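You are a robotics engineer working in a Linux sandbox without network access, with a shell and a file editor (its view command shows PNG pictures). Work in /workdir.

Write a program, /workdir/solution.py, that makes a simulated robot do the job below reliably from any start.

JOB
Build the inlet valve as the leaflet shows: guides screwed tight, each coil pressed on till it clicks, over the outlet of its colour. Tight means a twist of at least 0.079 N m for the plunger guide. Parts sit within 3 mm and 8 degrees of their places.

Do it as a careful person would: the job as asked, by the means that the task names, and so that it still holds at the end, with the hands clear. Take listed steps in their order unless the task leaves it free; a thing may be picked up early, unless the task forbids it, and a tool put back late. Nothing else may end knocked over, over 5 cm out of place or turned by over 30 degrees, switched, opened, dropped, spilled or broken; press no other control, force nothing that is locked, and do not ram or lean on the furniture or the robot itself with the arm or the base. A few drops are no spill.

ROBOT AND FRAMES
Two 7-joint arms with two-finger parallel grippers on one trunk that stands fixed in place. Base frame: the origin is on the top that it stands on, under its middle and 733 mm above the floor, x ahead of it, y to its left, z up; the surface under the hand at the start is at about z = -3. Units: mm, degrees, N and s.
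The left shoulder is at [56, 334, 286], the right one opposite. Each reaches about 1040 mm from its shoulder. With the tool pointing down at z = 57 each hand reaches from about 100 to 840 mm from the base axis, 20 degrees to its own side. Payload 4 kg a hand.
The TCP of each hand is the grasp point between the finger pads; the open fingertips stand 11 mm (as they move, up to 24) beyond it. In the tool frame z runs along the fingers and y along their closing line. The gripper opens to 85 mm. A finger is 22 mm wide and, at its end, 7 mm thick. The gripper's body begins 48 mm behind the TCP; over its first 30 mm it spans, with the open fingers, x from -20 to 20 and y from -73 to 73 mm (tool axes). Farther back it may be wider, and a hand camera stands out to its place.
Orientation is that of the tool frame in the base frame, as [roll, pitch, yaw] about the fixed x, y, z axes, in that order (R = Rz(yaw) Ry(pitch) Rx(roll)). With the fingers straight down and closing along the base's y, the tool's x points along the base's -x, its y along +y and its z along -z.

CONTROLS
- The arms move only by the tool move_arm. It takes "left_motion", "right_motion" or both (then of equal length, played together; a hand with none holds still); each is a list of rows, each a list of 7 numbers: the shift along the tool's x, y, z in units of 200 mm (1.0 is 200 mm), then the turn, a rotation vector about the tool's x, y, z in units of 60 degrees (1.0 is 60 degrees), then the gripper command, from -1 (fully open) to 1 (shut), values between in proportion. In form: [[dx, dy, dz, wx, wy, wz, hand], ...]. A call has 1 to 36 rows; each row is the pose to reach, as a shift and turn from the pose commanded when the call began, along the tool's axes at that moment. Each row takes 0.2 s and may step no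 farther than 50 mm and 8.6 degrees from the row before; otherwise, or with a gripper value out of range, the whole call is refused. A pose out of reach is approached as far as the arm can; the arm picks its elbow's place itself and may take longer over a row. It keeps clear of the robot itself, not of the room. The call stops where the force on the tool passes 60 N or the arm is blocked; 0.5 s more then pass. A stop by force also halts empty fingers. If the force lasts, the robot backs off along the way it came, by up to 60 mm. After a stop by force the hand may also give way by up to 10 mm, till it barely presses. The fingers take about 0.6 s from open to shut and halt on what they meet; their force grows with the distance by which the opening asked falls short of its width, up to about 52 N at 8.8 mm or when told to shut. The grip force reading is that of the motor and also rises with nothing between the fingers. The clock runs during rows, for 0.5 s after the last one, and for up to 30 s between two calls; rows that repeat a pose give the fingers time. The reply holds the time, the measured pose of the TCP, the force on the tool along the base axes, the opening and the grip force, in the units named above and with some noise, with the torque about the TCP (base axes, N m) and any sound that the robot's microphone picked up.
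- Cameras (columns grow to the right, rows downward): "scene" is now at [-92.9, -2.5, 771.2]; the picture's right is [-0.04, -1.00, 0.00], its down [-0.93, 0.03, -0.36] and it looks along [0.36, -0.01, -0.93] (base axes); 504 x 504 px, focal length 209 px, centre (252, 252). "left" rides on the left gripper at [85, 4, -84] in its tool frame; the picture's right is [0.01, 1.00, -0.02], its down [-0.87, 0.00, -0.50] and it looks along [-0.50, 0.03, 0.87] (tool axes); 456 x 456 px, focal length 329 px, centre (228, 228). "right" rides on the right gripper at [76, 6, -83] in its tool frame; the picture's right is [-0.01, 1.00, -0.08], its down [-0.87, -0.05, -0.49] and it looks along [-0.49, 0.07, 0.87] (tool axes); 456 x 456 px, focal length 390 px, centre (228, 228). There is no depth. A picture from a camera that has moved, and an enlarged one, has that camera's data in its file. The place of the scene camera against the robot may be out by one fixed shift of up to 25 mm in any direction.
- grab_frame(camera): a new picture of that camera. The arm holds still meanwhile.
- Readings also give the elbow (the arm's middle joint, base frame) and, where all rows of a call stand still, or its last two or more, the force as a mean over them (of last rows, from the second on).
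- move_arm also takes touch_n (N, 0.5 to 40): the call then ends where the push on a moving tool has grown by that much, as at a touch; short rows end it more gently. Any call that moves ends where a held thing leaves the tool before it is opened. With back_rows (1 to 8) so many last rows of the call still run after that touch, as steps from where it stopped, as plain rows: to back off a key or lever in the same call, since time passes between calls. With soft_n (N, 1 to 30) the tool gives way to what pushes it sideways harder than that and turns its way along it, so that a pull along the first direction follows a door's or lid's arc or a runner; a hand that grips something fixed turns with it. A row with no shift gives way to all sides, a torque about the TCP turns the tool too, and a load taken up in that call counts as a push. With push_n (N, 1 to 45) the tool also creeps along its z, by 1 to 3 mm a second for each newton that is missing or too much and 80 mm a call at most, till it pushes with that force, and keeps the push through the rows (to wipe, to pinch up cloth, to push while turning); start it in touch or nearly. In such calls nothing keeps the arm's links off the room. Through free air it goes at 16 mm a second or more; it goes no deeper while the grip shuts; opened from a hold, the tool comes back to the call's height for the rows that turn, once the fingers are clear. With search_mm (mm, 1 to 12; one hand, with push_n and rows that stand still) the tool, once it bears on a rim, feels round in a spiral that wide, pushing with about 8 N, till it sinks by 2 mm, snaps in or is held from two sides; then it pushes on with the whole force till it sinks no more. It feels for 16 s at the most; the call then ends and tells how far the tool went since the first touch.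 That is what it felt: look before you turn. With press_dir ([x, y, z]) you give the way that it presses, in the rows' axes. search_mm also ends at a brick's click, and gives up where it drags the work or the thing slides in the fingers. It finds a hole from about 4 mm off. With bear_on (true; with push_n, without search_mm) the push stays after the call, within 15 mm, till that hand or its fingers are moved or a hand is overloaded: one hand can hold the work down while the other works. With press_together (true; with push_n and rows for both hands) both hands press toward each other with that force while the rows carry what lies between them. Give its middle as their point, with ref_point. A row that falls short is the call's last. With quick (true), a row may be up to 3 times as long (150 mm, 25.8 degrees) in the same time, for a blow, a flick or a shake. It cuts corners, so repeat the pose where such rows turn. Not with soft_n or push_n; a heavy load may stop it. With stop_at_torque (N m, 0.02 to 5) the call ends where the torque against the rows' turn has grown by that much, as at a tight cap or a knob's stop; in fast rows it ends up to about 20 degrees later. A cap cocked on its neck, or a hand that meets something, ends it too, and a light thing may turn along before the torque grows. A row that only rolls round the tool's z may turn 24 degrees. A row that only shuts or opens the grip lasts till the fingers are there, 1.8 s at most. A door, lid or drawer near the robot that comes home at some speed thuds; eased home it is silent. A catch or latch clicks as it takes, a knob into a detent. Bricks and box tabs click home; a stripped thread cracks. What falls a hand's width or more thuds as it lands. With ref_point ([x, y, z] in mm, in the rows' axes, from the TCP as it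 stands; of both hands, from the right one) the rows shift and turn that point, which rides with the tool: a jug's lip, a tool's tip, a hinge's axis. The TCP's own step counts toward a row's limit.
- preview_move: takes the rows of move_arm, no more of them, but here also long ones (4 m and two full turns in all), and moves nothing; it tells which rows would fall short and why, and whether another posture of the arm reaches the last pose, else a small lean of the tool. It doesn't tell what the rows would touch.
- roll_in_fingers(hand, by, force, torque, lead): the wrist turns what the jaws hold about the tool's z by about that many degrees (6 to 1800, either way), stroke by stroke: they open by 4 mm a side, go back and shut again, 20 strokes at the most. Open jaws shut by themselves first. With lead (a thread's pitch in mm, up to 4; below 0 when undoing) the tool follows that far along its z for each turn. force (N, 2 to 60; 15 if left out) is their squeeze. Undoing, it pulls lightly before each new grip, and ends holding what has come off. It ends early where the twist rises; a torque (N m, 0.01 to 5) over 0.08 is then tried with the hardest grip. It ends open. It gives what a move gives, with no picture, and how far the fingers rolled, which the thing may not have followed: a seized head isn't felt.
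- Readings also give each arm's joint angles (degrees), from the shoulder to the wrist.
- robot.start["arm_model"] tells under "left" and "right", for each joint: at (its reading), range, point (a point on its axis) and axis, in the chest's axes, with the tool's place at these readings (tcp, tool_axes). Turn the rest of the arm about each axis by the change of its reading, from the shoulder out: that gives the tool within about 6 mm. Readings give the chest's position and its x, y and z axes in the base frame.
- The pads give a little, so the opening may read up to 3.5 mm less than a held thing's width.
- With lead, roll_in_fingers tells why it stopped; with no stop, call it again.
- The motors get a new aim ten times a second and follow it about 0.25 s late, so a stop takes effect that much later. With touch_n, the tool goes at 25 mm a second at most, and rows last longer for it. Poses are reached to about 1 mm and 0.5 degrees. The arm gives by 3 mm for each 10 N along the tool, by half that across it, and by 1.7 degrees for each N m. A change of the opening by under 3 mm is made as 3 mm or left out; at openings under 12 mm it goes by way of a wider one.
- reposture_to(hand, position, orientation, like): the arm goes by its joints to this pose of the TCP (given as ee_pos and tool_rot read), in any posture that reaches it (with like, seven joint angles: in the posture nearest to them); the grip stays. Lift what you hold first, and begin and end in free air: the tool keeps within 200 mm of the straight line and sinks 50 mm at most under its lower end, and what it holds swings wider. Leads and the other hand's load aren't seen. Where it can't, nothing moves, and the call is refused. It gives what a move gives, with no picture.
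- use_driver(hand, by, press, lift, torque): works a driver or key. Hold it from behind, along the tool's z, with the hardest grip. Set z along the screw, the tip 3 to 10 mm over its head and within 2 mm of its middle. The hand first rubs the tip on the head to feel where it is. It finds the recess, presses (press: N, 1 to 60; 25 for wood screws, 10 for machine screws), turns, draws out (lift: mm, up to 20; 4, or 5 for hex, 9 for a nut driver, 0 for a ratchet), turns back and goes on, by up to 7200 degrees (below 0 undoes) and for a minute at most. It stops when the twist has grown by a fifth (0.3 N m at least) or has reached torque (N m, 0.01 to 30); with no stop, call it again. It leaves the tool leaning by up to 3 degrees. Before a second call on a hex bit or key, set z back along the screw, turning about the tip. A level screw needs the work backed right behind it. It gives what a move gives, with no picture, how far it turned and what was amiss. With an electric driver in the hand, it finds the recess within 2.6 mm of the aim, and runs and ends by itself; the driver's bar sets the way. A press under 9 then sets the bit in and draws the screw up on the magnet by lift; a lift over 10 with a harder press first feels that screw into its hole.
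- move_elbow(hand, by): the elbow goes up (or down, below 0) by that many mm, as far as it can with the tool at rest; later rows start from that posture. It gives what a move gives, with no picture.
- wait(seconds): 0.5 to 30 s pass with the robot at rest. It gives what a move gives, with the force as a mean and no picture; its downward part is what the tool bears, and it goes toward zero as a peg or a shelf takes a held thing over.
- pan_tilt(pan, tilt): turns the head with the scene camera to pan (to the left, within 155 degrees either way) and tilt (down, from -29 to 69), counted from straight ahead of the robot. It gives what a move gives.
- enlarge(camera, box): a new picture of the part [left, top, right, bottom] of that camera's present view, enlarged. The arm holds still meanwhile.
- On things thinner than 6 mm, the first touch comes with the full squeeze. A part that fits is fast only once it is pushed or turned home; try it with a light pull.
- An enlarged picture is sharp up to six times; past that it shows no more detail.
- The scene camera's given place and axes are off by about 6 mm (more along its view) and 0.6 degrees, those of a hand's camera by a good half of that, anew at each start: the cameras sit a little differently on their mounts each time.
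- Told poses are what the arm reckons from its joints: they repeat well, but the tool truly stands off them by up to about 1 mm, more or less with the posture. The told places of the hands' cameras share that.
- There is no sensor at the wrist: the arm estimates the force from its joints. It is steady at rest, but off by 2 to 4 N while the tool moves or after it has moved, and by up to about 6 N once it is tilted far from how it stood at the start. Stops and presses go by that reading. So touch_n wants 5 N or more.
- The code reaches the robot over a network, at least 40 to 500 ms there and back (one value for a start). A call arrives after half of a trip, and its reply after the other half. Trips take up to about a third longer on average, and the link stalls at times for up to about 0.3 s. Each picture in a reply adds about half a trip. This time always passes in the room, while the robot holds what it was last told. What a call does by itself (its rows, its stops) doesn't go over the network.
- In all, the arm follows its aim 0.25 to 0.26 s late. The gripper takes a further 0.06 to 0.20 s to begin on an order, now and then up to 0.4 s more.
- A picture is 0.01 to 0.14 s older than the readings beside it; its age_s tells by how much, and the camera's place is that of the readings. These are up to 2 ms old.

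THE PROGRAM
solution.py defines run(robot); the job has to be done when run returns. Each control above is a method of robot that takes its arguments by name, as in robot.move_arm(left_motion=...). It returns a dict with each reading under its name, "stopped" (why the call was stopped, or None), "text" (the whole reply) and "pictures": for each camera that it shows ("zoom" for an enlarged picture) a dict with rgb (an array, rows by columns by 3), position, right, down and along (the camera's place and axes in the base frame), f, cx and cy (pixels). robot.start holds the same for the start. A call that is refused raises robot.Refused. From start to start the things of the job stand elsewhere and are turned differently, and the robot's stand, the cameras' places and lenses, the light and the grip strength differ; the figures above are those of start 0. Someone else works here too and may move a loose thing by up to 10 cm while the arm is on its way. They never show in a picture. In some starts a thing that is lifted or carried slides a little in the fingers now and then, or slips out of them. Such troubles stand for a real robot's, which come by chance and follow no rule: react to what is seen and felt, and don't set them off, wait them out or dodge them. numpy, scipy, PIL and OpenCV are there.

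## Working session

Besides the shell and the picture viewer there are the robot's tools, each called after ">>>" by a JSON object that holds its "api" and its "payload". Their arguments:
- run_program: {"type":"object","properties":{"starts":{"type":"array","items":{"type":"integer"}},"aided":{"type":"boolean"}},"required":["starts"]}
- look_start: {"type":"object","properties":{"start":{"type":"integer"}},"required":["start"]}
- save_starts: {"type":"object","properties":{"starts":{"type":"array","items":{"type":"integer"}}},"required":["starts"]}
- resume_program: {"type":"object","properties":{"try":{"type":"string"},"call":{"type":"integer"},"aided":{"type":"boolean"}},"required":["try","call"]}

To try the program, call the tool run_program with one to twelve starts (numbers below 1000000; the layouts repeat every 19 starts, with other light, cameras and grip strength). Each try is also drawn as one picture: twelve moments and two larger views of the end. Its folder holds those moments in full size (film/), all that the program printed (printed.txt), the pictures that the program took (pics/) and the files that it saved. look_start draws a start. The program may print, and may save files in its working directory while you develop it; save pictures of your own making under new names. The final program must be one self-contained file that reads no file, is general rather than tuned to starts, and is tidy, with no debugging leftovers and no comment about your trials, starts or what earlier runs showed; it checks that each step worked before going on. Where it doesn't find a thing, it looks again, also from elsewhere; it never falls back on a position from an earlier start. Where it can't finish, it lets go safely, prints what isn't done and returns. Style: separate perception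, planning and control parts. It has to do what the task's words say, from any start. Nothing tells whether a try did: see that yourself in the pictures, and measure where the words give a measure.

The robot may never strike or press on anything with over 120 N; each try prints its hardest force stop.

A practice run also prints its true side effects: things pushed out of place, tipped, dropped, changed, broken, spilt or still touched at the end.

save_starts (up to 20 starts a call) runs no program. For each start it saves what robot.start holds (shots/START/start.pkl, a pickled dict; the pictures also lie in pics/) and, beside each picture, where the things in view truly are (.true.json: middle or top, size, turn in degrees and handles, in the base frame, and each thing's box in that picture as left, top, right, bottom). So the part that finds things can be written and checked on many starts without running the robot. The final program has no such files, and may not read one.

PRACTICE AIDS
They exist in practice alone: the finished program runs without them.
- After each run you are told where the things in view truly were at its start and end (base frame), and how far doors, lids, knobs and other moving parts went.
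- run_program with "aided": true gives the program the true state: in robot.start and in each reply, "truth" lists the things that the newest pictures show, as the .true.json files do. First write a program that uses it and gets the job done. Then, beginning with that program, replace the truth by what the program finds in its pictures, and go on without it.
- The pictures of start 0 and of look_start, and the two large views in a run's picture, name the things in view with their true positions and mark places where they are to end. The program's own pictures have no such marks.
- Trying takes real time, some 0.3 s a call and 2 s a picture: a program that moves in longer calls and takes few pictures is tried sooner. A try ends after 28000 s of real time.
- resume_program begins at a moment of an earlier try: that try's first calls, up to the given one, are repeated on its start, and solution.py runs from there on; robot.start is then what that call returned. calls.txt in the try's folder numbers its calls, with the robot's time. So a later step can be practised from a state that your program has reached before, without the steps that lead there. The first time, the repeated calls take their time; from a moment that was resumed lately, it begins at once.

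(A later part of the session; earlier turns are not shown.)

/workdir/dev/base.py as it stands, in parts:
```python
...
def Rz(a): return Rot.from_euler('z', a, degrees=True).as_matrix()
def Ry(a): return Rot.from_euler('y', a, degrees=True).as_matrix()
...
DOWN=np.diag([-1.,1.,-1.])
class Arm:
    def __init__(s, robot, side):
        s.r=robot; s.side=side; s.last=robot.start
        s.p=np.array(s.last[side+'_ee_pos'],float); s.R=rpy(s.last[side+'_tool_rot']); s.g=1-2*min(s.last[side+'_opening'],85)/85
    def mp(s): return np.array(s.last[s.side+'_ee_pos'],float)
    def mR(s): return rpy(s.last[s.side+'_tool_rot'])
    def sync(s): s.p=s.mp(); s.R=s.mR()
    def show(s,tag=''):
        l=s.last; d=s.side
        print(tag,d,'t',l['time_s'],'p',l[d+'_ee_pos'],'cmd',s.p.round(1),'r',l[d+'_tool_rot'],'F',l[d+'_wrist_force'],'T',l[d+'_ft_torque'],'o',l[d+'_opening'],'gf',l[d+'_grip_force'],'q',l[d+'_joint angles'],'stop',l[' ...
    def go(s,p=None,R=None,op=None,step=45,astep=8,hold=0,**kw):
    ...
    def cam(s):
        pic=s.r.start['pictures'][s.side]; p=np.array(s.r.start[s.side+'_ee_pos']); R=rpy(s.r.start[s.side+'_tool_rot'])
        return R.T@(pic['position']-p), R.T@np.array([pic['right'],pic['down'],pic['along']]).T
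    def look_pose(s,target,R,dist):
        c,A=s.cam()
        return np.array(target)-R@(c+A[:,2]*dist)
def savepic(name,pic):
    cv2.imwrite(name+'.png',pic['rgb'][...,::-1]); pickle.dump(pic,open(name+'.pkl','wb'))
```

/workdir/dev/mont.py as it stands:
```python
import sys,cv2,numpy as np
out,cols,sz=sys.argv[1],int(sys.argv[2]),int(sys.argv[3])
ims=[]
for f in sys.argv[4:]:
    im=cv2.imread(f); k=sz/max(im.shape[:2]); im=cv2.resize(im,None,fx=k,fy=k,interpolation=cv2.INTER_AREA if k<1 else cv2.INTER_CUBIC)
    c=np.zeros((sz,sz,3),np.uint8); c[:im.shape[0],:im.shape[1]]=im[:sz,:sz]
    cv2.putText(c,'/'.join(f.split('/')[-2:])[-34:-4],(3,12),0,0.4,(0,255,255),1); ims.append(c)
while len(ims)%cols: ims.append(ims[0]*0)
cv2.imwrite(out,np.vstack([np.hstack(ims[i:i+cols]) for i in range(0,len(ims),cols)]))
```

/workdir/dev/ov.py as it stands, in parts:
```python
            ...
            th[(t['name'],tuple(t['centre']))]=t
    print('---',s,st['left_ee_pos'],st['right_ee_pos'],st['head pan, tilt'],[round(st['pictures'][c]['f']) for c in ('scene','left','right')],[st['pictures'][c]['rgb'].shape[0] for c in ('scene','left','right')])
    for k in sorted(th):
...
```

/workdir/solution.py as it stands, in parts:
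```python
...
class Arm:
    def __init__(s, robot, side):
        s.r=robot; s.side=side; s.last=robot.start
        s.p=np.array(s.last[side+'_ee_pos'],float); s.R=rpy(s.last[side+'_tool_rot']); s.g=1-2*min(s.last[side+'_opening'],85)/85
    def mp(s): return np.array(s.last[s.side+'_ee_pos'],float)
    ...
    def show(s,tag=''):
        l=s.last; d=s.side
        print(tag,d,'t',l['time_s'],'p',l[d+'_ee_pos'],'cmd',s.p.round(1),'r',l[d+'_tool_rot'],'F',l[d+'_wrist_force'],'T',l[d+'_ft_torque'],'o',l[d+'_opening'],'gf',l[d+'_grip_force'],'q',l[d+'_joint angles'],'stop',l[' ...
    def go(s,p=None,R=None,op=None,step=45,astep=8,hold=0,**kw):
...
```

View /workdir/runs/005_start0/film.png

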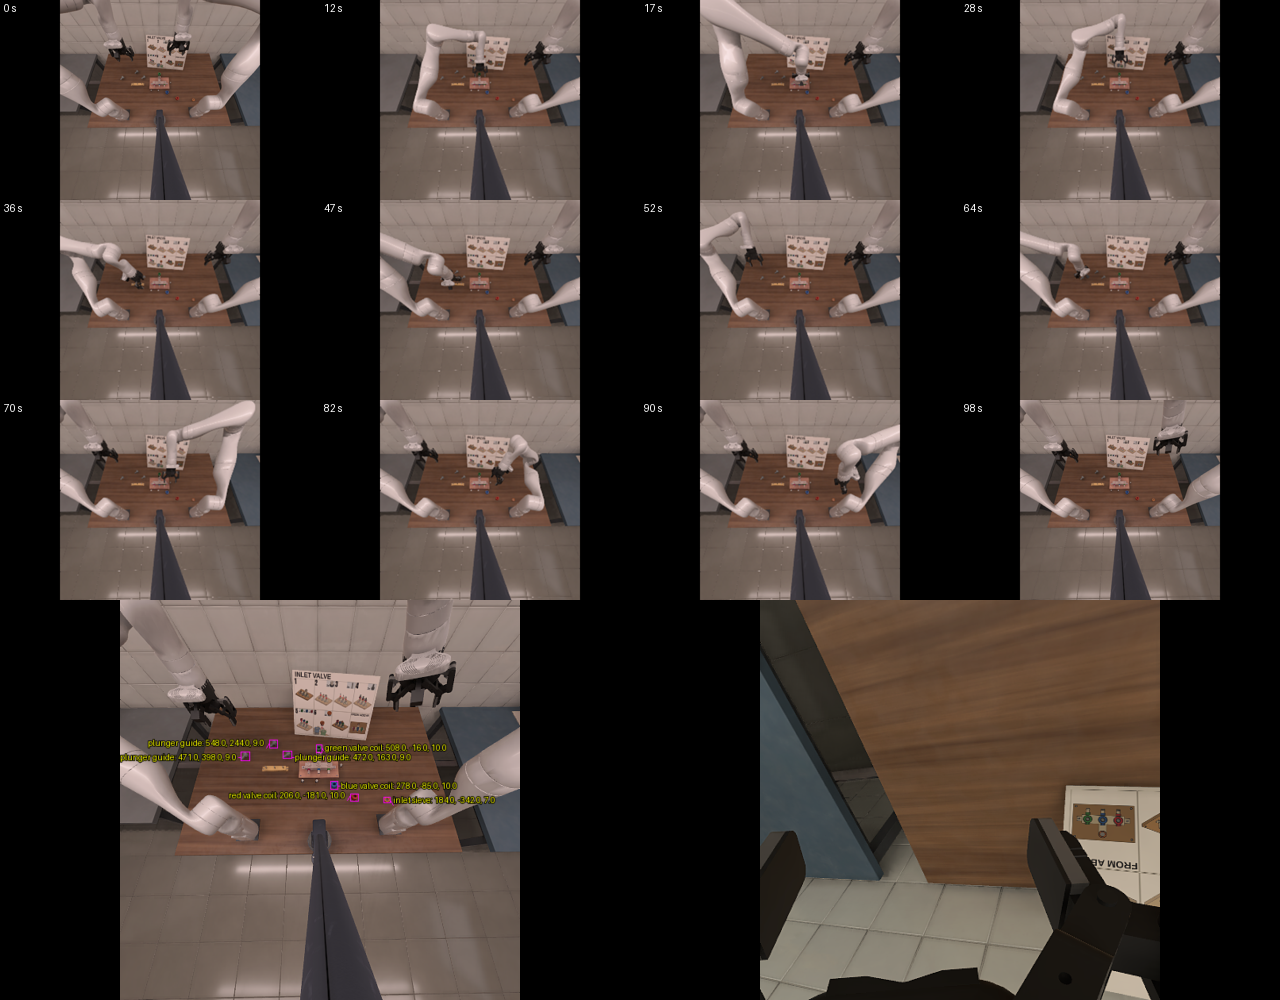

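```bash
cd /workdir; cat > dev/p3.py <<'E'
def run(robot):
    L=Arm(robot,'left'); R=Arm(robot,'right')
    def prev(A,poses):
        rows=[]
        for p,Rr in poses:
            d=A.R.T@(np.array(p)-A.p); w=Rot.from_matrix(A.R.T@Rr).as_rotvec(degrees=True)
            rows.append([float(x) for x in [*(d/200),*(w/60),A.g]])
        r=robot.preview_move(**{A.side+'_motion':rows}); print([p for p,_ in poses],{k:v for k,v in r.items()})
    prev(R,[([300,-100,100],DOWN),([72,-66,100],Rz(-140)@DOWN),([72,-66,10],Rz(-140)@DOWN)])
    prev(R,[([200,-150,100],DOWN),([100,-140,100],Rz(90)@DOWN),([-97,-100,100],Rz(90)@DOWN),([-97,-36,10],Rz(90)@DOWN)])
    prev(R,[([184,-342,100],DOWN),([184,-342,10],DOWN)])
    prev(R,[([300,-100,10],DOWN)])
    # side views of the mast
    R.go([400,-350,330])
    Rr=Rz(-150)@Ry(-35)@DOWN
    r=robot.reposture_to(hand='left',position=[330,150,250],orientation=[float(x) for x in Rot.from_matrix(Rr).as_euler('xyz',degrees=True)]); print(r['text']); L.last=r; L.sync()
    savepic('mast0',robot.grab_frame(camera='left')['pictures']['left'])
    L.go([330,150,250],Rz(-150)@Ry(-70)@DOWN); L.show()
    savepic('mast1',robot.grab_frame(camera='left')['pictures']['left'])
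    L.go([330,150,250],Rz(-150)@Ry(-10)@DOWN); L.show()
    L.go([350,200,250],Rz(-90)@Ry(-10)@DOWN); L.show()
    L.go([380,120,150],Rz(-90)@Ry(-55)@DOWN); L.show()
    R.go([380,-150,120],DOWN); R.show()
    savepic('grip0',robot.grab_frame(camera='left')['pictures']['left'])
    R.go(None,Rz(90)@DOWN); R.show()
    savepic('grip1',robot.grab_frame(camera='left')['pictures']['left'])
    R.go(op=27,hold=3); R.show()
    savepic('grip2',robot.grab_frame(camera='left')['pictures']['left'])
    savepic('own2',robot.grab_frame(camera='right')['pictures']['right'])
    R.go(op=6,hold=3); R.show()
    savepic('grip3',robot.grab_frame(camera='left')['pictures']['left'])
    savepic('own3',robot.grab_frame(camera='right')['pictures']['right'])
    R.go([250,-200,250],Rz(90)@DOWN,op=85); R.go([0,-200,250],Rz(90)@Ry(-15)@DOWN); R.show()
    savepic('mast2',robot.grab_frame(camera='right')['pictures']['right'])
    r=robot.pan_tilt(pan=-150,tilt=69); print(r['head pan, tilt'])
    savepic('back0',robot.grab_frame(camera='scene')['pictures']['scene'])
    r=robot.pan_tilt(pan=90,tilt=69); print(r['head pan, tilt'])
    savepic('back1',robot.grab_frame(camera='scene')['pictures']['scene'])
E
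cat dev/base.py dev/p3.py > solution.py
```

```text
(no output)
```

>>> {"api": "run_program", "payload": {"starts": [0]}}

```text
start 0: the program ran to its end; ended at 43 s after 29 calls; force stops 0; side effects: none; picture: runs/007_start0/film.png
truly, at the start (base frame, mm): steel plunger middle [391.0, 269.0, 14.0], turned -92.0 degrees; valve diaphragm middle [309.0, 77.0, 4.0], turned 160.0 degrees; steel plunger middle [390.0, 224.0, 14.0], turned -92.0 degrees; valve diaphragm middle [396.0, -134.0, 4.0], turned 44.0 degrees; steel plunger middle [389.0, 179.0, 14.0], turned -92.0 degrees; inlet sieve middle [184.0, -342.0, 7.0], turned -42.0 degrees; plunger guide middle [472.0, 163.0, 9.0], turned 116.0 degrees; red valve coil middle [206.0, -181.0, 10.0], turned -19.0 degrees; plunger guide middle [471.0, 398.0, 9.0], turned 136.0 degrees; blue valve coil middle [278.0, -85.0, 10.0], turned -53.0 degrees; plunger guide middle [548.0, 244.0, 9.0], turned 128.0 degrees; green valve coil middle [508.0, -16.0, 10.0], turned -87.0 degrees; inlet valve leaflet middle [688.0, -100.0, 129.0], turned -98.0 degrees
truly, at the end (base frame, mm): valve diaphragm middle [306.0, 3.0, 4.0], turned -71.0 degrees; steel plunger middle [391.0, 269.0, 14.0], turned -92.0 degrees; valve diaphragm middle [309.0, 77.0, 4.0], turned 160.0 degrees; valve diaphragm middle [396.0, -134.0, 4.0], turned 44.0 degrees; inlet sieve middle [184.0, -342.0, 7.0], turned -42.0 degrees; plunger guide middle [472.0, 163.0, 9.0], turned 116.0 degrees; red valve coil middle [206.0, -181.0, 10.0], turned -19.0 degrees; plunger guide middle [471.0, 398.0, 9.0], turned 136.0 degrees; blue valve coil middle [278.0, -85.0, 10.0], turned -53.0 degrees; green valve coil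 middle [508.0, -16.0, 10.0], turned -87.0 degrees; inlet valve leaflet middle [688.0, -100.0, 129.0], turned -98.0 degrees
 [-178.8, 69.9, 31.1] F [0.6, -1.4, -2.6] T [-0.16, 0.04, -0.56] o 85.2 gf 0.1 q [11.8, 46.1, 13.4, 89.6, -36.6, 112.6, -17.9] stop None {"left joints allow a turn about the tool's z of": [310.0, -160.0]}
 left t 16.2 p [330.0, 150.0, 250.1] cmd [330. 150. 250.] r [-179.9, 10.0, 30.4] F [-0.1, -0.3, -4.1] T [0.07, 0.08, -0.15] o 85.2 gf 0.1 q [40.9, 9.9, 17.9, 108.0, -11.7, 69.1, -48.6] stop None {"left joints allow a turn about the tool's z of": [230.0, -130.0]}
 left t 18.4 p [350.0, 200.0, 249.7] cmd [350. 200. 250.] r [-180.0, 9.8, 90.2] F [-0.3, -0.9, -0.8] T [0.15, -0.19, 0.04] o 85.2 gf 0.1 q [38.5, 2.9, 25.1, 116.1, -12.5, 59.5, -97.4] stop None {"left joints allow a turn about the tool's z of": [270.0, -80.0]}
 left t 20.6 p [380.5, 120.7, 150.3] cmd [380. 120. 150.] r [-179.9, 54.6, 90.3] F [2.2, -1.0, -1.0] T [-0.01, 0.08, -0.51] o 85.2 gf 0.1 q [-9.0, 34.6, -1.6, 129.9, -71.8, 57.3, -18.6] stop None {"left joints allow a turn about the tool's z of": [340.0, -160.0]}
 right t 23.4 p [380.1, -151.0, 120.0] cmd [ 380. -150.  120.] r [-180.0, 0.0, 180.0] F [0.2, -1.3, 1.3] T [0.21, -0.13, 0.14] o 85.2 gf 0.1 q [-2.6, 30.7, -43.8, 116.0, 30.0, 44.9, 120.8] stop None {"right joints allow a turn about the tool's z of": [360.0, -90.0]}
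 right t 27.4 p [380.3, -149.8, 120.1] cmd [ 380. -150.  120.] r [179.8, -0.1, -90.2] F [0.3, -2.4, 0.7] T [0.37, -0.09, 0.14] o 85.2 gf 0.1 q [-18.3, 62.8, -90.3, 115.2, 64.7, 79.1, 175.4] stop None {"right joints allow a turn about the tool's z of": [360.0, 0.0]}
 right t 29.6 p [379.3, -149.6, 120.5] cmd [ 380. -150.  120.] r [179.8, -0.1, -90.2] F [0.5, -2.0, 0.8] T [0.3, -0.05, 0.16] o 26.8 gf 0.0 q [-18.3, 62.7, -90.4, 115.3, 64.7, 79.1, 175.2] stop None {"right joints allow a turn about the tool's z of": [360.0, 0.0]}
 right t 31.8 p [379.3, -149.6, 120.4] cmd [ 380. -150.  120.] r [179.8, -0.1, -90.2] F [0.6, -1.9, 0.6] T [0.31, -0.04, 0.16] o 5.2 gf 0.1 q [-18.3, 62.8, -90.4, 115.3, 64.7, 79.1, 175.2] stop None {"right joints allow a turn about the tool's z of": [360.0, 0.0]}
 right t 35.2 p [123.6, -199.7, 250.4] cmd [   0. -200.  250.] r [179.9, 7.3, -89.8] F [-0.8, -0.9, 0.2] T [0.12, -0.45, 0.05] o 85.2 gf 0.0 q [-30.7, 45.0, -143.2, 135.0, 29.3, 78.1, 145.4] stop None {'right hand out of reach, approached as far as the arm can': "row 4 (row 4: the arm would meet the robot's body; short by 40.0 mm and 2.0 degrees)", "right joints allow a turn about the tool's z of": [0.0, -40.0]}
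[-149.9, 68.7]
[90.0, 68.7]
```

```bash
cd /workdir; r=runs/007_start0; head -5 $r/printed.txt | cut -c1-1500; python3 dev/mont.py dev/m.png 4 456 $r/mast?.png $r/grip?.png $r/own?.png $r/back?.png
```

```text
[[300, -100, 100], [72, -66, 100], [72, -66, 10]] {'stopped': None, 'text': "right hand would fall short: row 3 (row 3: the arm would meet the robot's body; short by 61.0 mm and 0.0 degrees; no clear posture reaches the last pose from here)", 'right hand would fall short': "row 3 (row 3: the arm would meet the robot's body; short by 61.0 mm and 0.0 degrees; no clear posture reaches the last pose from here)", 'pictures': {}}
[[200, -150, 100], [100, -140, 100], [-97, -100, 100], [-97, -36, 10]] {'stopped': None, 'text': 'right hand would fall short: row 2, 4 (row 2: joint 4 at its end (1 is at the shoulder); short by 4.0 mm and 3.0 degrees; no clear posture reaches the last pose from here; it does with the tool turned by [0.0, -30.0, 0.0] degrees about the base axes)', 'right hand would fall short': 'row 2, 4 (row 2: joint 4 at its end (1 is at the shoulder); short by 4.0 mm and 3.0 degrees; no clear posture reaches the last pose from here; it does with the tool turned by [0.0, -30.0, 0.0] degrees about the base axes)', 'pictures': {}}
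[[184, -342, 100], [184, -342, 10]] {'stopped': None, 'text': 'right hand would fall short: row 1, 2 (row 1: joint 4, 7 at its end (1 is at the shoulder); short by 72.0 mm and 0.0 degrees; no clear posture reaches the last pose from here; it does with the tool turned by [-21.0, 21.0, 0.0] degrees about the base axes)', 'right hand would fall short': 'row 1, 2 (row 1: joint 4, 7 at its end (1 is at the shoulder); short by 72.0 mm and 0.0 degrees; no clear posture reaches the last pose from here; it does with the tool turned by [-21.0, 21.0, 0.0] degrees about the base axes)', 'pictures': {}}
[[300, -100, 10]] {'stopped': None, 'text': 'every row is in reach', 'every row is in reach': '', 'pictures': {}}
time_s: 11.8
```

View /workdir/dev/m.png

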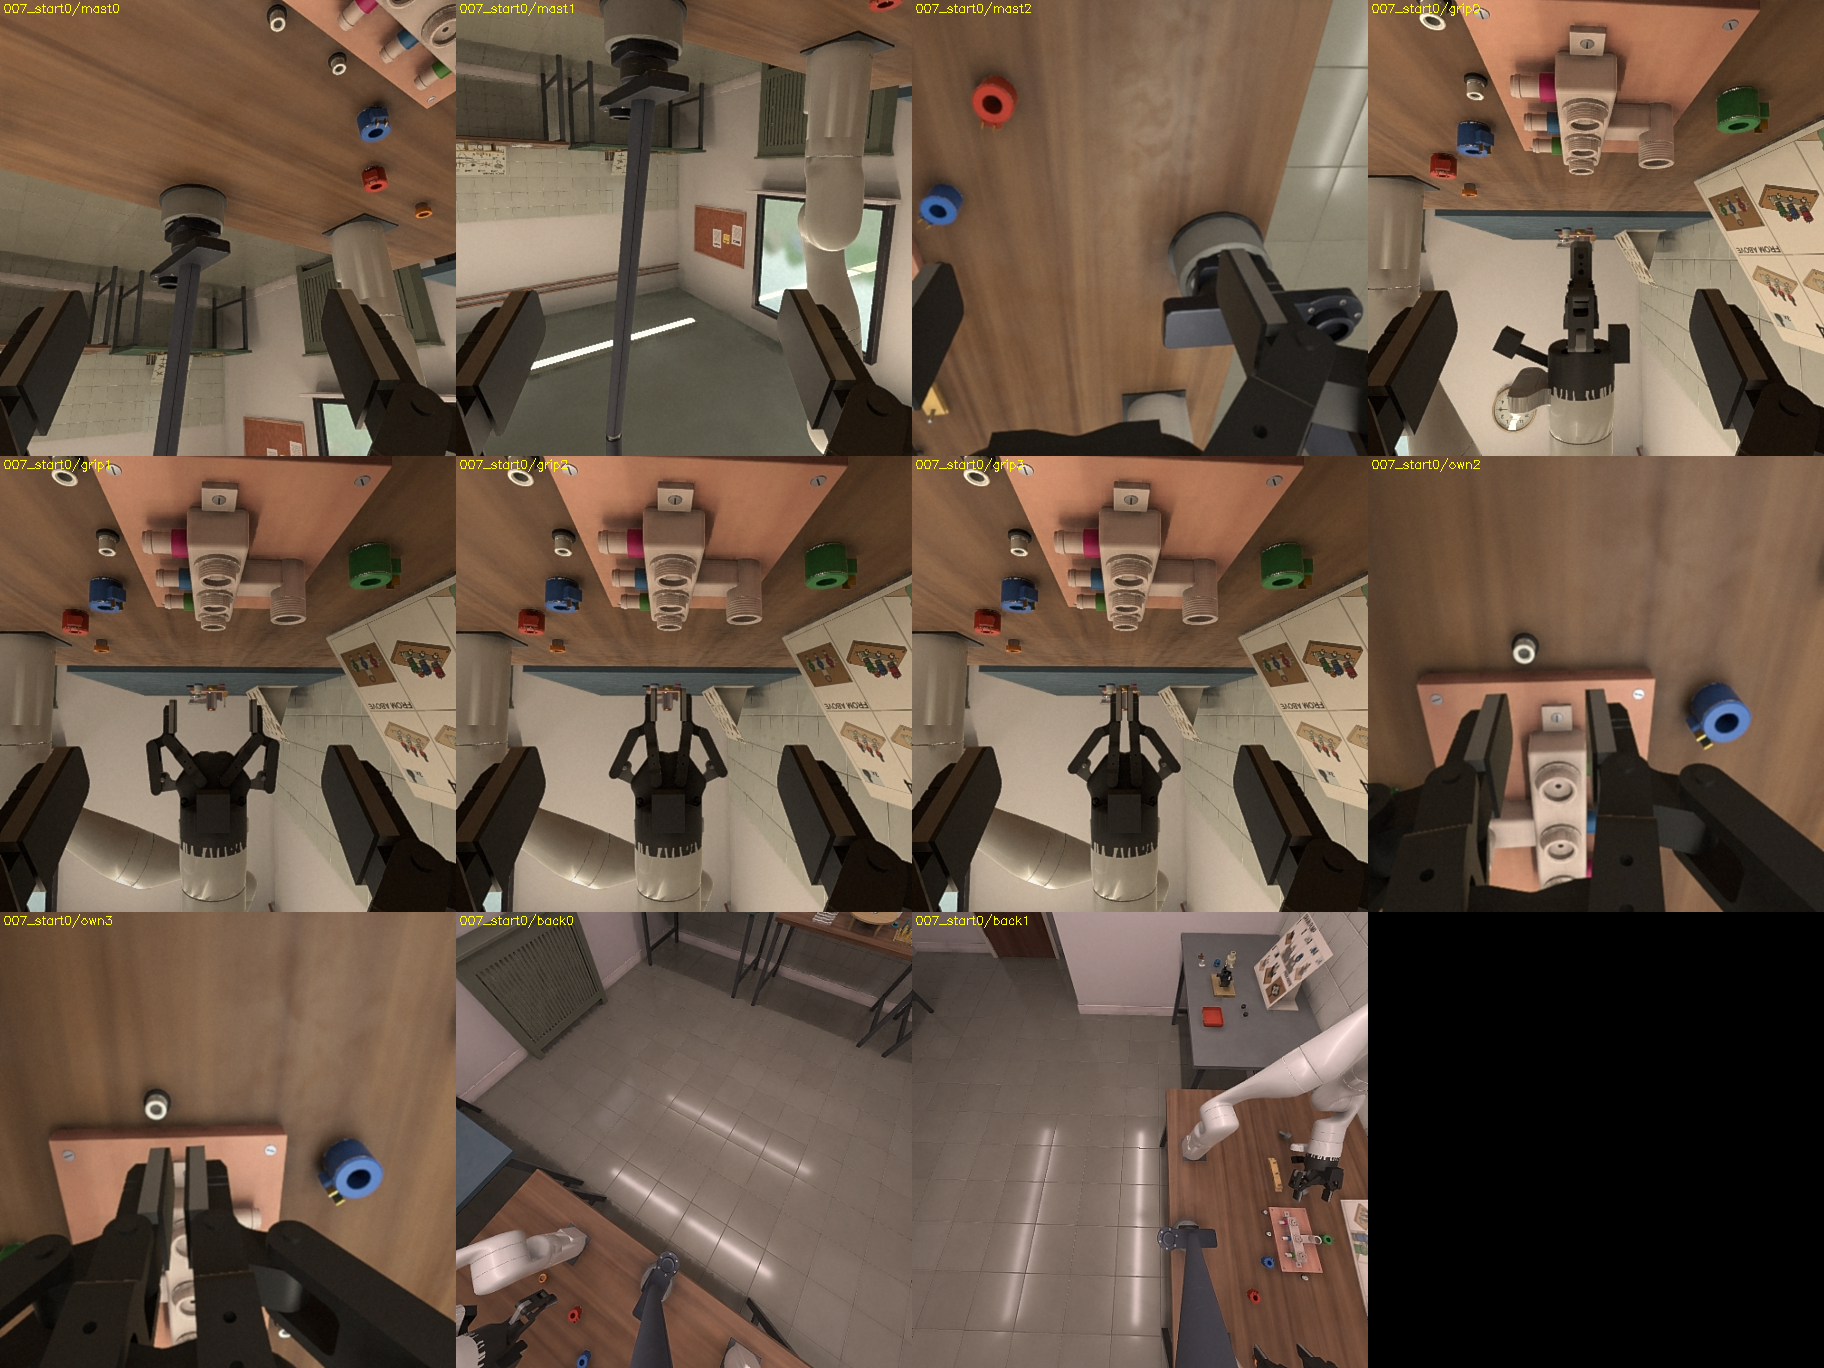

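```bash
cd /workdir; cat > dev/p4.py <<'E'
def proj(pic,p):
    d=np.array(p)-pic['position']; z=d@pic['along']; return pic['cx']+pic['f']*(d@pic['right'])/z, pic['cy']+pic['f']*(d@pic['down'])/z, z
def run(robot):
    L=Arm(robot,'left'); R=Arm(robot,'right')
    def snap(A,name,t,half):
        c,Ax=A.cam(); M=A.mR()@Ax
        pic=dict(position=A.mp()+A.mR()@c,right=M[:,0],down=M[:,1],along=M[:,2],f=robot.start['pictures'][A.side]['f'],cx=228,cy=228)
        u,v,z=proj(pic,t); h=int(min(228,half*pic['f']/z)); u=int(np.clip(u,h,456-h)); v=int(np.clip(v,h,456-h))
        r=robot.enlarge(camera=A.side,box=[u-h,v-h,u+h,v+h]); p=r['pictures']['zoom']
        p['tcp']=A.mp(); p['R']=A.mR(); p['q']=A.last[A.side+'_joint angles']; p['side']=A.side; p['opening']=A.last[A.side+'_opening']
        savepic(name,p); return r
    def rep(A,p,Rr,like=None):
        kw={} if like is None else dict(like=like)
        A.last=robot.reposture_to(hand=A.side,position=[float(x) for x in p],orientation=[float(x) for x in Rot.from_matrix(Rr).as_euler('xyz',degrees=True)],**kw); A.sync(); A.show('rep')
    def shot(A,name,t,yaw,tilt,dist,half):
        Rr=Rz(yaw)@Ry(tilt)@DOWN
        p=A.look_pose(t,Rr,dist)
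        A.go([*A.p[:2],max(A.p[2],130)]); A.go([*p[:2],max(p[2],130)],Rr); A.go(p,Rr,hold=1)
        print(name,(A.mp()-p).round(1),A.last[A.side+'_joint angles'])
        return snap(A,name,t,half)
    R.go([300,-500,350],Rz(-40)@DOWN)
    B=[400,-10,35]
    for i,(yaw,tilt,d) in enumerate([(0,0,200),(-60,0,200),(-120,0,200),(-180,0,200),(-240,0,200),(-180,30,200),(-90,30,200),(0,30,200),(-90,-20,230),(0,-20,230)]):
        shot(L,f'bodyL{i}',B,yaw,tilt,d,80)
    for i,(yaw,tilt,d) in enumerate([(0,30,200),(-90,0,200),(-180,0,200),(-90,-20,220)]):
        shot(L,f'rack{i}',[390,224,10],yaw,tilt,d,75)
    for i,(yaw,tilt,d) in enumerate([(-90,30,170),(-90,-20,210),(0,0,170)]):
        shot(L,f'dia{i}',[309,77,4],yaw,tilt,d,18)
    for i,(yaw,tilt,d) in enumerate([(-90,30,170),(-90,-25,210),(-140,-25,210),(-180,0,180)]):
        shot(L,f'coil{i}',[278,-85,10],yaw,tilt,d,28)
    for i,(yaw,tilt,d) in enumerate([(-90,30,170),(-90,-25,210),(-160,-25,210)]):
        shot(L,f'siev{i}',[184,-342,7],yaw,tilt,d,22)
    L.go([300,-100,200],Rz(-90)@DOWN); L.go([400,100,200],Rz(-90)@DOWN)
    for i,(yaw,tilt,d) in enumerate([(-90,30,170),(-44,-25,210),(-134,-25,210)]):
        shot(L,f'gui{i}',[472,163,9],yaw,tilt,d,35)
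    L.go([300,200,350],Rz(-90)@DOWN); L.go([300,500,350],Rz(0)@DOWN)
    R.go([380,-200,300],DOWN)
    rep(R,[380,-100,200],Rz(60)@DOWN,[0,30,-30,100,20,60,-160])
    for i,(yaw,tilt,d) in enumerate([(60,0,200),(120,0,200),(180,0,200),(240,0,200),(300,0,200),(180,30,200),(90,30,200),(90,-20,230)]):
        shot(R,f'bodyR{i}',B,yaw,tilt,d,80)
E
cat dev/base.py dev/p4.py > solution.py
```

```text
(no output)
```

>>> {"api": "run_program", "payload": {"starts": [0]}}

```text
start 0: the program crashed; ended at 96 s after 81 calls; force stops 0; side effects: none; picture: runs/008_start0/film.png
truly, at the start (base frame, mm): steel plunger middle [391.0, 269.0, 14.0], turned -92.0 degrees; valve diaphragm middle [309.0, 77.0, 4.0], turned 160.0 degrees; steel plunger middle [390.0, 224.0, 14.0], turned -92.0 degrees; valve diaphragm middle [396.0, -134.0, 4.0], turned 44.0 degrees; steel plunger middle [389.0, 179.0, 14.0], turned -92.0 degrees; inlet sieve middle [184.0, -342.0, 7.0], turned -42.0 degrees; plunger guide middle [472.0, 163.0, 9.0], turned 116.0 degrees; red valve coil middle [206.0, -181.0, 10.0], turned -19.0 degrees; plunger guide middle [471.0, 398.0, 9.0], turned 136.0 degrees; blue valve coil middle [278.0, -85.0, 10.0], turned -53.0 degrees; plunger guide middle [548.0, 244.0, 9.0], turned 128.0 degrees; green valve coil middle [508.0, -16.0, 10.0], turned -87.0 degrees; inlet valve leaflet middle [688.0, -100.0, 129.0], turned -98.0 degrees
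truly, at the end (base frame, mm): steel plunger middle [391.0, 269.0, 14.0], turned -92.0 degrees; valve diaphragm middle [309.0, 77.0, 4.0], turned 160.0 degrees; steel plunger middle [390.0, 224.0, 14.0], turned -92.0 degrees; steel plunger middle [389.0, 179.0, 14.0], turned -92.0 degrees; inlet sieve middle [184.0, -342.0, 7.0], turned -42.0 degrees; plunger guide middle [472.0, 163.0, 9.0], turned 116.0 degrees; red valve coil middle [206.0, -181.0, 10.0], turned -19.0 degrees; plunger guide middle [471.0, 398.0, 9.0], turned 136.0 degrees; blue valve coil middle [278.0, -85.0, 10.0], turned -53.0 degrees; plunger guide middle [548.0, 244.0, 9.0], turned 128.0 degrees; green valve coil middle [508.0, -16.0, 10.0], turned -87.0 degrees; inlet valve leaflet middle [713.0, -103.0, 129.0], turned -96.0 degrees
bodyL0 [-0.  -0.3  0.6] [17.0, 45.1, -51.2, 94.1, 39.4, 60.4, 99.6]
bodyL1 [-0.3 -0.8  0.3] [9.1, 50.9, -65.2, 97.0, 50.2, 66.2, 151.5]
bodyL2 [-5.7 -2.4  0.6] [10.2, 90.7, -117.1, 97.2, 87.5, 117.1, 175.2]
bodyL3 [-23.8   5.3   0.1] [10.2, 90.5, -116.7, 97.4, 87.3, 116.7, 175.5]
bodyL4 [-26.1  23.9   0. ] [10.4, 90.9, -117.2, 97.6, 87.5, 117.2, 175.2]
bodyL5 [ 44.5 -41.6   0.4] [27.8, 74.7, -69.6, 46.4, 51.0, 112.9, 150.6]
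bodyL6 [37.3 46.2  0.3] [-9.1, 62.9, -68.1, 88.0, 29.9, 61.4, 77.3]
bodyL7 [-49.7  39.2   0.3] [43.6, 22.7, -0.5, 133.1, -3.1, -6.3, 2.9]
bodyL8 [-2.970e+01 -1.262e+02 -1.000e-01] [60.8, 40.2, -6.6, 86.1, 26.0, 64.0, 53.8]
bodyL9 [121.9 -28.3   1. ] [46.9, 56.4, 7.8, 50.8, -5.4, 92.7, 2.8]
rack0 [-193.3 -371.4   -1. ] [106.9, 37.3, 35.6, 118.3, -22.5, 5.7, -15.9]
rack1 [-138.6 -444.9   -0.8] [71.0, 45.7, -0.9, 77.5, 1.2, 56.6, 61.2]
rack2 [-180.9 -420.    -0.9] [59.5, 45.3, -22.9, 83.0, 20.2, 55.5, 135.6]
rack3 [-167.4 -515.1   23.5] [84.7, 52.9, 4.1, 59.5, 12.6, 77.5, 60.8]
dia0 [ 152.2 -210.3   -9.9] [31.4, 68.8, -18.0, 47.8, -13.8, 76.1, 110.7]
dia1 [  85.2 -342.    -6.8] [69.5, 59.5, 5.4, 53.5, 13.3, 72.6, 75.2]
dia2 [ 118.9 -234.6   -8.6] [58.3, 56.8, 13.3, 62.2, -14.6, 64.3, 12.0]
coil0 [311.4  12.9 -16. ] [26.7, 79.1, -11.3, 19.7, -15.0, 92.7, 103.9]
coil1 [ 249.3 -146.2  -18.4] [60.6, 76.3, 13.3, 20.5, 12.2, 93.5, 78.7]
coil2 [172.7 -89.9 -13.7] [58.5, 49.3, 3.5, 79.9, 26.4, 42.9, 110.5]
Traceback (most recent call last):
  File "solution.py", line 69, in run
    shot(L,f'coil{i}',[278,-85,10],yaw,tilt,d,28)
    ~~~~^^^^^^^^^^^^^^^^^^^^^^^^^^^^^^^^^^^^^^^^^
  File "solution.py", line 59, in shot
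    return snap(A,name,t,half)
  File "solution.py", line 48, in snap
    r=robot.enlarge(camera=A.side,box=[u-h,v-h,u+h,v+h]); p=r['pictures']['zoom']
Refused: 527 is not a number from 0 to 456
```

```bash
cd /workdir; mkdir -p src; cat > src/a_head.py <<'E'
"""Builds the inlet valve: diaphragms, plungers, guides, coils and the sieve, in the leaflet's order.

Parts of the program: geometry, models, perception, planning, control and the job itself.
Lengths are in mm, angles in degrees, and poses in the robot's base frame unless noted.
"""
from dataclasses import dataclass, field

import cv2
import numpy as np
from scipy import ndimage
from scipy.spatial.transform import Rotation

# ======================================================================== geometry

X, Y, Z = np.eye(3)
DOWN = np.diag([-1.0, 1.0, -1.0])
SIDES = ("left", "right")


def unit(v):
    v = np.asarray(v, float)
    return v / np.maximum(np.linalg.norm(v, axis=-1, keepdims=True), 1e-9)


def norm(v):
    return np.linalg.norm(v, axis=-1)


def wrap(angle):
    return (angle + 180.0) % 360.0 - 180.0


def turn(axis, angle):
    """Rotation matrices about a unit axis, one for each angle."""
    a = np.radians(angle)[..., None, None]
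    k = np.cross(np.eye(3), axis)
    return np.eye(3) + np.sin(a) * k + (1.0 - np.cos(a)) * (k @ k)


def from_rotvec(vector):
    return Rotation.from_rotvec(vector, degrees=True).as_matrix()


def to_rotvec(matrix):
    return Rotation.from_matrix(matrix).as_rotvec(degrees=True)


def angle_between(a, b):
    return np.degrees(np.arccos(np.clip(np.sum(unit(a) * unit(b), axis=-1), -1.0, 1.0)))


def swing(a, b):
    """The shortest rotation that takes direction a to direction b."""
    axis = np.cross(a, b)
    if norm(axis) < 1e-6:
        axis = np.cross(a, Y if abs(a[1]) < 0.9 else X)
    return turn(unit(axis), angle_between(a, b))


@dataclass
class Pose:
    p: np.ndarray
    R: np.ndarray = field(default_factory=lambda: np.eye(3))

    @staticmethod
    def flat(x, y, z, yaw):
        return Pose(np.array([x, y, z], float), turn(Z, yaw))

    @property
    def axis(self):
        return self.R[:, 2]

    @property
    def yaw(self):
        return float(np.degrees(np.arctan2(self.R[1, 0], self.R[0, 0])))

    def __matmul__(self, other):
        return Pose(self.p + self.R @ other.p, self.R @ other.R)

    def inverse(self):
        return Pose(-self.R.T @ self.p, self.R.T)

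    def to_world(self, points):
        return np.asarray(points, float) @ self.R.T + self.p

    def to_local(self, points):
        return (np.asarray(points, float) - self.p) @ self.R

    def shifted(self, by):
        return Pose(self.p + by, self.R)

    def advanced(self, distance):
        return Pose(self.p + distance * self.axis, self.R)

    def nudged(self, shift, rotvec):
        """Shifted and turned along its own axes."""
        return self @ Pose(np.asarray(shift, float), from_rotvec(rotvec))

E
cat > src/d_kin.py <<'E'

class Kinematics:
    """One arm as a chain of seven joints. Works on many postures at a time."""

    def __init__(self, start, side):
        model = start["arm_model"][side]
        chest = Pose(np.array(start["chest position"], float), np.array(start["chest axes"], float).T)
        self.low, self.high = np.array(model["range"], float).T
        self.at = np.array(model["at"], float)
        self.points = chest.to_world(model["point"])
        self.axes = unit(np.array(model["axis"]) @ chest.R.T)
        self.rest = Pose(chest.to_world(model["tcp"]), Rotation.from_matrix(
            chest.R @ np.array(model["tool_axes"], float).T).as_matrix())
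        points, axes, tcp, tool = (a[0] for a in self.forward(np.zeros((1, 7))))
        self.base = points[0] * [1, 1, 0]
        self.shoulder = np.array([*points[0, :2], points[1, 2]])
        self.upper, self.fore = points[3, 2] - points[1, 2], points[5, 2] - points[3, 2]
        self.hand = tcp[2] - points[5, 2]
        self.signs = np.sign([axes[i, 1 if i % 2 else 2] for i in range(7)])
        self.upright_tool = tool

    def forward(self, q):
        """Joint points, joint axes, TCP and tool axes for postures q (n by 7)."""
        R, t = np.tile(np.eye(3), (len(q), 1, 1)), np.zeros((len(q), 3))
        points, axes = [], []
        for i in range(7):
            points.append(R @ self.points[i] + t)
            axes.append(R @ self.axes[i])
            R = R @ turn(self.axes[i], q[:, i] - self.at[i])
            t = points[-1] - R @ self.points[i]
        return np.stack(points, 1), np.stack(axes, 1), R @ self.rest.p + t, R @ self.rest.R

    def tool(self, q):
        _, _, p, R = self.forward(np.asarray(q, float)[None])
        return Pose(p[0], R[0])

    def follow(self, q, p, R, steps=4):
        """The postures nearest to q that put the tool at (p, R), and whether each does."""
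        q = np.array(q, float)
        for step in range(steps + 1):
            points, axes, tcp, tool = self.forward(q)
            miss = np.hstack([(p - tcp) / 300.0, np.radians(to_rotvec(R @ tool.transpose(0, 2, 1)))])
            if step == steps:
                return q, norm(miss) < 0.003
            J = np.concatenate([np.cross(axes, tcp[:, None] - points) / 300.0, axes], 2)
            dq = J @ np.linalg.solve(J.transpose(0, 2, 1) @ J + 1e-4 * np.eye(6), miss[..., None])
            q += np.clip(np.degrees(dq[..., 0]), -20.0, 20.0)

    def solve(self, p, R, swivel, flip):
        """Postures for tool poses (p, R), with the elbow swivelled from its highest place."""
        reach = p - self.hand * R[:, :, 2] - self.shoulder
        length, along = norm(reach)[:, None], unit(reach)
        foot = np.minimum((self.upper ** 2 - self.fore ** 2 + length ** 2) / (2 * length), self.upper - 1.0)
        up = unit(Z - along * along[:, 2:])
        a = np.radians(swivel)[:, None]
        elbow = foot * along + np.sqrt(self.upper ** 2 - foot ** 2) * (np.cos(a) * up + np.sin(a) * np.cross(along, up))
        upper, fore = unit(elbow), unit(reach - elbow)
        hinge = unit(np.cross(upper, fore))
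        frames = [np.stack([np.cross(hinge, link), hinge, link], 2) for link in (upper, fore)]
        wrist = frames[1].transpose(0, 2, 1) @ R @ self.upright_tool.T
        leans_back = np.sum(upper[:, :2] * along[:, :2], axis=1) < 0
        angles = np.column_stack([self._zyz(frames[0], leans_back), angle_between(upper, fore), self._zyz(wrist, flip)])
        q, reached = self.follow(wrap(angles * self.signs), p, R)
        return wrap(q), reached

    @staticmethod
    def _zyz(M, flip):
        s = np.where(flip, -1.0, 1.0)
        return np.degrees(np.column_stack([np.arctan2(s * M[:, 1, 2], s * M[:, 0, 2]),
                                           s * np.arccos(np.clip(M[:, 2, 2], -1, 1)),
                                           np.arctan2(s * M[:, 2, 1], -s * M[:, 2, 0])]))

    def margin(self, q):
        """Degrees left to the nearest joint limit."""
        return np.minimum(q - self.low, self.high - q).min(axis=-1)

E
cat > dev/t_kin.py <<'E'
exec(open('src/a_head.py').read()); exec(open('src/d_kin.py').read())
import pickle,time
np.set_printoptions(suppress=True,precision=2,linewidth=160)
s=pickle.load(open('shots/0/start.pkl','rb'))
for side in SIDES:
    K=Kinematics(s,side); print(K.shoulder,K.upper,K.fore,K.hand,K.signs,K.upright_tool.ravel())
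    pts,ax,_,_=K.forward(np.zeros((1,7))); print(pts[0].T,ax[0].T)
    N=3000; rng=np.random.default_rng(0)
    p=np.c_[rng.uniform(100,600,N),rng.uniform(-300,300,N),rng.uniform(0,300,N)]; R=turn(Z,rng.uniform(-180,180,N))@turn(Y,rng.uniform(-40,40,N))@DOWN
    t=time.time(); q,ok=K.solve(p,R,rng.uniform(-40,40,N),np.zeros(N,bool)); print(time.time()-t,ok.mean(),(ok&(K.margin(q)>3)).mean()); print(q[:3])
K=Kinematics(s,'left'); print(K.tool([11.8,46.1,13.4,89.6,-36.6,112.6,-17.9]).p,K.tool([-9.0, 34.6, -1.6, 129.9, -71.8, 57.3, -18.6]).p)
K=Kinematics(s,'right'); print(K.tool([-30.7, 45.0, -143.2, 135.0, 29.3, 78.1, 145.4]).p)
E
python3 dev/t_kin.py
```

```text
[ 59.93 329.89 285.9 ] 420.833810730804 314.3008165687871 309.50008499165426 [-1.  1.  1.  1.  1.  1.  1.] [-1. -0.  0.  0. -1.  0.  0.  0.  1.]
[[  59.93   59.91   59.94   59.96   60.02   60.01   59.99]
 [ 329.89  335.28  341.63  335.25  328.89  328.74  328.58]
 [ 157.6   285.9   496.29  706.73  915.18 1021.03 1188.43]] [[ 0.  0. -0.  0. -0.  0.  0.]
 [ 0.  1. -0.  1.  0.  1.  0.]
 [-1.  0.  1.  0.  1. -0.  1.]]
0.0463261604309082 0.9146666666666666 0.8046666666666666
[[ 46.26  53.98 -29.14  46.53  24.    83.46 117.61]
 [110.98 -16.81  60.57 124.79  11.82  64.4   88.65]
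 [ 94.4   56.31  33.02  81.86 -43.21  63.66 -29.35]]
[  59.87 -330.11  285.9 ] 420.82246843030384 314.3996996674397 309.50008254232284 [ 1.  1. -1.  1. -1.  1. -1.] [-1. -0.  0.  0. -1.  0.  0.  0.  1.]
[[  59.87   59.86   59.9    59.82   59.8    59.82   59.83]
 [-330.11 -335.51 -341.81 -335.41 -329.1  -328.89 -328.69]
 [ 157.6   285.9   496.3   706.72  915.16 1021.12 1188.62]] [[ 0.  0.  0.  0. -0.  0. -0.]
 [ 0.  1.  0.  1. -0.  1. -0.]
 [ 1.  0. -1.  0. -1. -0. -1.]]
0.03976631164550781 0.906 0.7843333333333333
[[  62.37   23.59   57.81  110.31  -23.34   58.05 -179.01]
 [  84.76   37.53   29.7    67.62  -19.41   82.86  157.91]
 [  14.33   44.    -40.36  156.98  115.57   16.29  177.89]]
[330.12 149.82 250.98] [380.03 120.04 150.81]
[ 123.52 -199.6   250.48]
```

```bash
cd /workdir; cat > dev/base2.py <<'E'
import pickle
np.set_printoptions(suppress=True,precision=2,linewidth=200)
def proj(pic,p):
    d=np.array(p)-pic['position']; z=d@pic['along']; return pic['cx']+pic['f']*(d@pic['right'])/z, pic['cy']+pic['f']*(d@pic['down'])/z, z
class DArm:
    def __init__(s,robot,side):
        s.r=robot; s.side=side; s.last=robot.start; s.K=Kinematics(robot.start,side); s.g=-1.
        pic=robot.start['pictures'][side]; s.f=pic['f']
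        s.mount=s.pose().inverse()@Pose(pic['position'],np.array([pic['right'],pic['down'],pic['along']]).T)
    def get(s,k): return s.last[s.side+'_'+k]
    def pose(s): return Pose(np.array(s.get('ee_pos'),float),Rotation.from_euler('xyz',s.get('tool_rot'),degrees=True).as_matrix())
    def q(s): return np.array(s.get('joint angles'))
    def show(s,tag=''):
        l=s.last
        print(tag,s.side[0],'t',l['time_s'],'p',s.get('ee_pos'),'r',s.get('tool_rot'),'F',s.get('wrist_force'),'T',s.get('ft_torque'),'o',s.get('opening'),'gf',s.get('grip_force'),'stop',l['stopped'], {k:v for k,v in l.items() if not k.startswith(('left_','right_','chest','head')) and 'allow a turn' not in k and k not in('text','pictures','time_s','stopped','truth','arm_model')})
    def line(s,T=None,op=None,step=40,astep=8,hold=0,**kw):
        P=s.pose(); T=P if T is None else T
        if op is not None: s.g=float(np.clip(1-2*op/85,-1,1))
        d=P.to_local(T.p); w=to_rotvec(P.R.T@T.R)
        n=min(36-hold,max(1,int(np.ceil(max(norm(d)/step,norm(w)/astep)))))
        rows=[[*(d*k/n/200),*(w*k/n/60),s.g] for k in range(1,n+1)]; rows+=[rows[-1]]*hold
        s.last=s.r.move_arm(**{s.side+'_motion':[[float(x) for x in r] for r in rows]},**kw); return s.last
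    def rel(s,d,**kw): return s.line(s.pose().shifted(d),**kw)
    def settle(s,T,n=3):
        for i in range(n):
            s.line(T); e=s.pose().p-T.p
            if norm(e)<0.2: break
        return e
    def ik(s,T,sw=0):
        sws=np.array([0,15,-15,30,-30,45,-45]*2)+sw; n=len(sws)
        q,ok=s.K.solve(np.tile(T.p,(n,1)),np.tile(T.R,(n,1,1)),sws,np.arange(n)>=7)
        g=np.nonzero(ok&(s.K.margin(q)>3))[0]
        return q[g[0]] if len(g) else None
    def rep(s,q):
        T=s.K.tool(q)
        s.last=s.r.reposture_to(hand=s.side,position=T.p.tolist(),orientation=Rotation.from_matrix(T.R).as_euler('xyz',degrees=True).tolist(),like=[float(x) for x in q])
    def go(s,T,zs=170,sw=0):
        H=Pose(np.array([*T.p[:2],max(zs,T.p[2])]),T.R); q=s.ik(H,sw)
        if q is None or s.ik(T,sw) is None: print('no ik'); return False
        if s.pose().p[2]<zs-10: s.rel([0,0,zs-s.pose().p[2]])
        t=s.last['time_s']; q0=s.q(); s.rep(q)
        if VERB: print('rep dq',abs(q-q0).max().round(),'t',round(s.last['time_s']-t,1),'qerr',(s.q()-q).round(1),'perr',s.pose().p-H.p)
        s.line(T); return True
    def park(s):
        y=1 if s.side=='left' else -1
        if s.pose().p[2]<320: s.rel([0,0,330-s.pose().p[2]])
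        s.rep(s.ik(Pose(np.array([80,y*660,350.]),turn(Z,-90*y)@DOWN)))
    def look_pose(s,t,R,dist): return Pose(np.array(t)-R@(s.mount.p+s.mount.axis*dist),R)
    def snap(s,name,t,half):
        C=s.pose()@s.mount
        pic=dict(position=C.p,right=C.R[:,0],down=C.R[:,1],along=C.R[:,2],f=s.f,cx=228,cy=228)
        u,v,z=proj(pic,t); h=int(min(228,half*pic['f']/z)); u=int(np.clip(u,h,456-h)); v=int(np.clip(v,h,456-h))
        r=s.r.enlarge(camera=s.side,box=[u-h,v-h,u+h,v+h]); p=r['pictures']['zoom']
        p.update(tcp=s.pose().p,R=s.pose().R,q=s.q(),side=s.side,opening=s.get('opening'),truth=r.get('truth'))
        cv2.imwrite(name+'.png',p['rgb'][...,::-1]); pickle.dump(p,open(name+'.pkl','wb')); return r
    def shot(s,name,t,yaw,tilt,dist,half):
        if s.go(s.look_pose(t,turn(Z,yaw)@turn(Y,tilt)@DOWN,dist)): return s.snap(name,t,half)
        print('skipped',name)
VERB=False
E
cat > dev/p4.py <<'E'
def run(robot):
    global VERB
    L=DArm(robot,'left'); R=DArm(robot,'right')
    R.park()
    B=[400,-10,35]
    VERB=True
    for i,(yaw,tilt,d) in enumerate([(0,0,200),(60,0,200),(120,0,200),(180,0,200),(240,0,200),(180,30,200),(90,30,200),(0,30,200),(90,-20,230),(0,-20,230)]):
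        L.shot(f'bodyL{i}',B,yaw,tilt,d,80)
    VERB=False
    for i,(yaw,tilt,d) in enumerate([(0,30,200),(90,0,200),(180,0,200),(90,-20,220)]):
        L.shot(f'rack{i}',[390,224,10],yaw,tilt,d,75)
    for i,(yaw,tilt,d) in enumerate([(90,30,170),(0,-20,210),(90,-25,190)]):
        L.shot(f'dia{i}',[309,77,4],yaw,tilt,d,18)
    for i,(yaw,tilt,d) in enumerate([(90,30,170),(37,-25,210),(127,-25,210),(200,-10,200)]):
        L.shot(f'coil{i}',[278,-85,10],yaw,tilt,d,28)
    for i,(yaw,tilt,d) in enumerate([(0,30,170),(46,-25,210),(136,-25,210),(-44,-25,210)]):
        L.shot(f'gui{i}',[472,163,9],yaw,tilt,d,35)
    for i,(yaw,tilt,d) in enumerate([(-70,0,170),(-70,-25,210),(-110,-25,210)]):
        L.shot(f'siev{i}',[184,-342,7],yaw,tilt,d,22)
    L.park()
    for i,(yaw,tilt,d) in enumerate([(0,0,200),(-60,0,200),(-120,0,200),(-180,0,200),(-240,0,200),(-180,30,200),(-90,30,200),(-90,-20,230)]):
        R.shot(f'bodyR{i}',B,yaw,tilt,d,80)
    R.go(Pose(np.array([380,-200,150.]),turn(Z,-90)@DOWN)); R.settle(Pose(np.array([380,-200,150.]),turn(Z,-90)@DOWN))
    L.go(L.look_pose([380,-200,200],turn(Z,-90)@turn(Y,-60)@DOWN,420))
    for o in (85,50,27,6):
        R.line(op=o,hold=3); L.snap(f'grip{o}',[380,-200,200],95); print(R.pose().p,R.get('opening'))
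    R.go(Pose(np.array([380,-200,150.]),turn(Z,0)@DOWN))
    L.snap(f'gripside',[380,-200,240],130); print(R.pose().p)
    R.line(op=85,hold=3)
    L.park(); R.park()
    for nm,b in (('scene',None),):
        p=robot.grab_frame(camera='scene')['pictures']['scene']; cv2.imwrite('scene.png',p['rgb'][...,::-1])
E
cat src/a_head.py src/d_kin.py dev/base2.py dev/p4.py > solution.py
```

```text
(no output)
```

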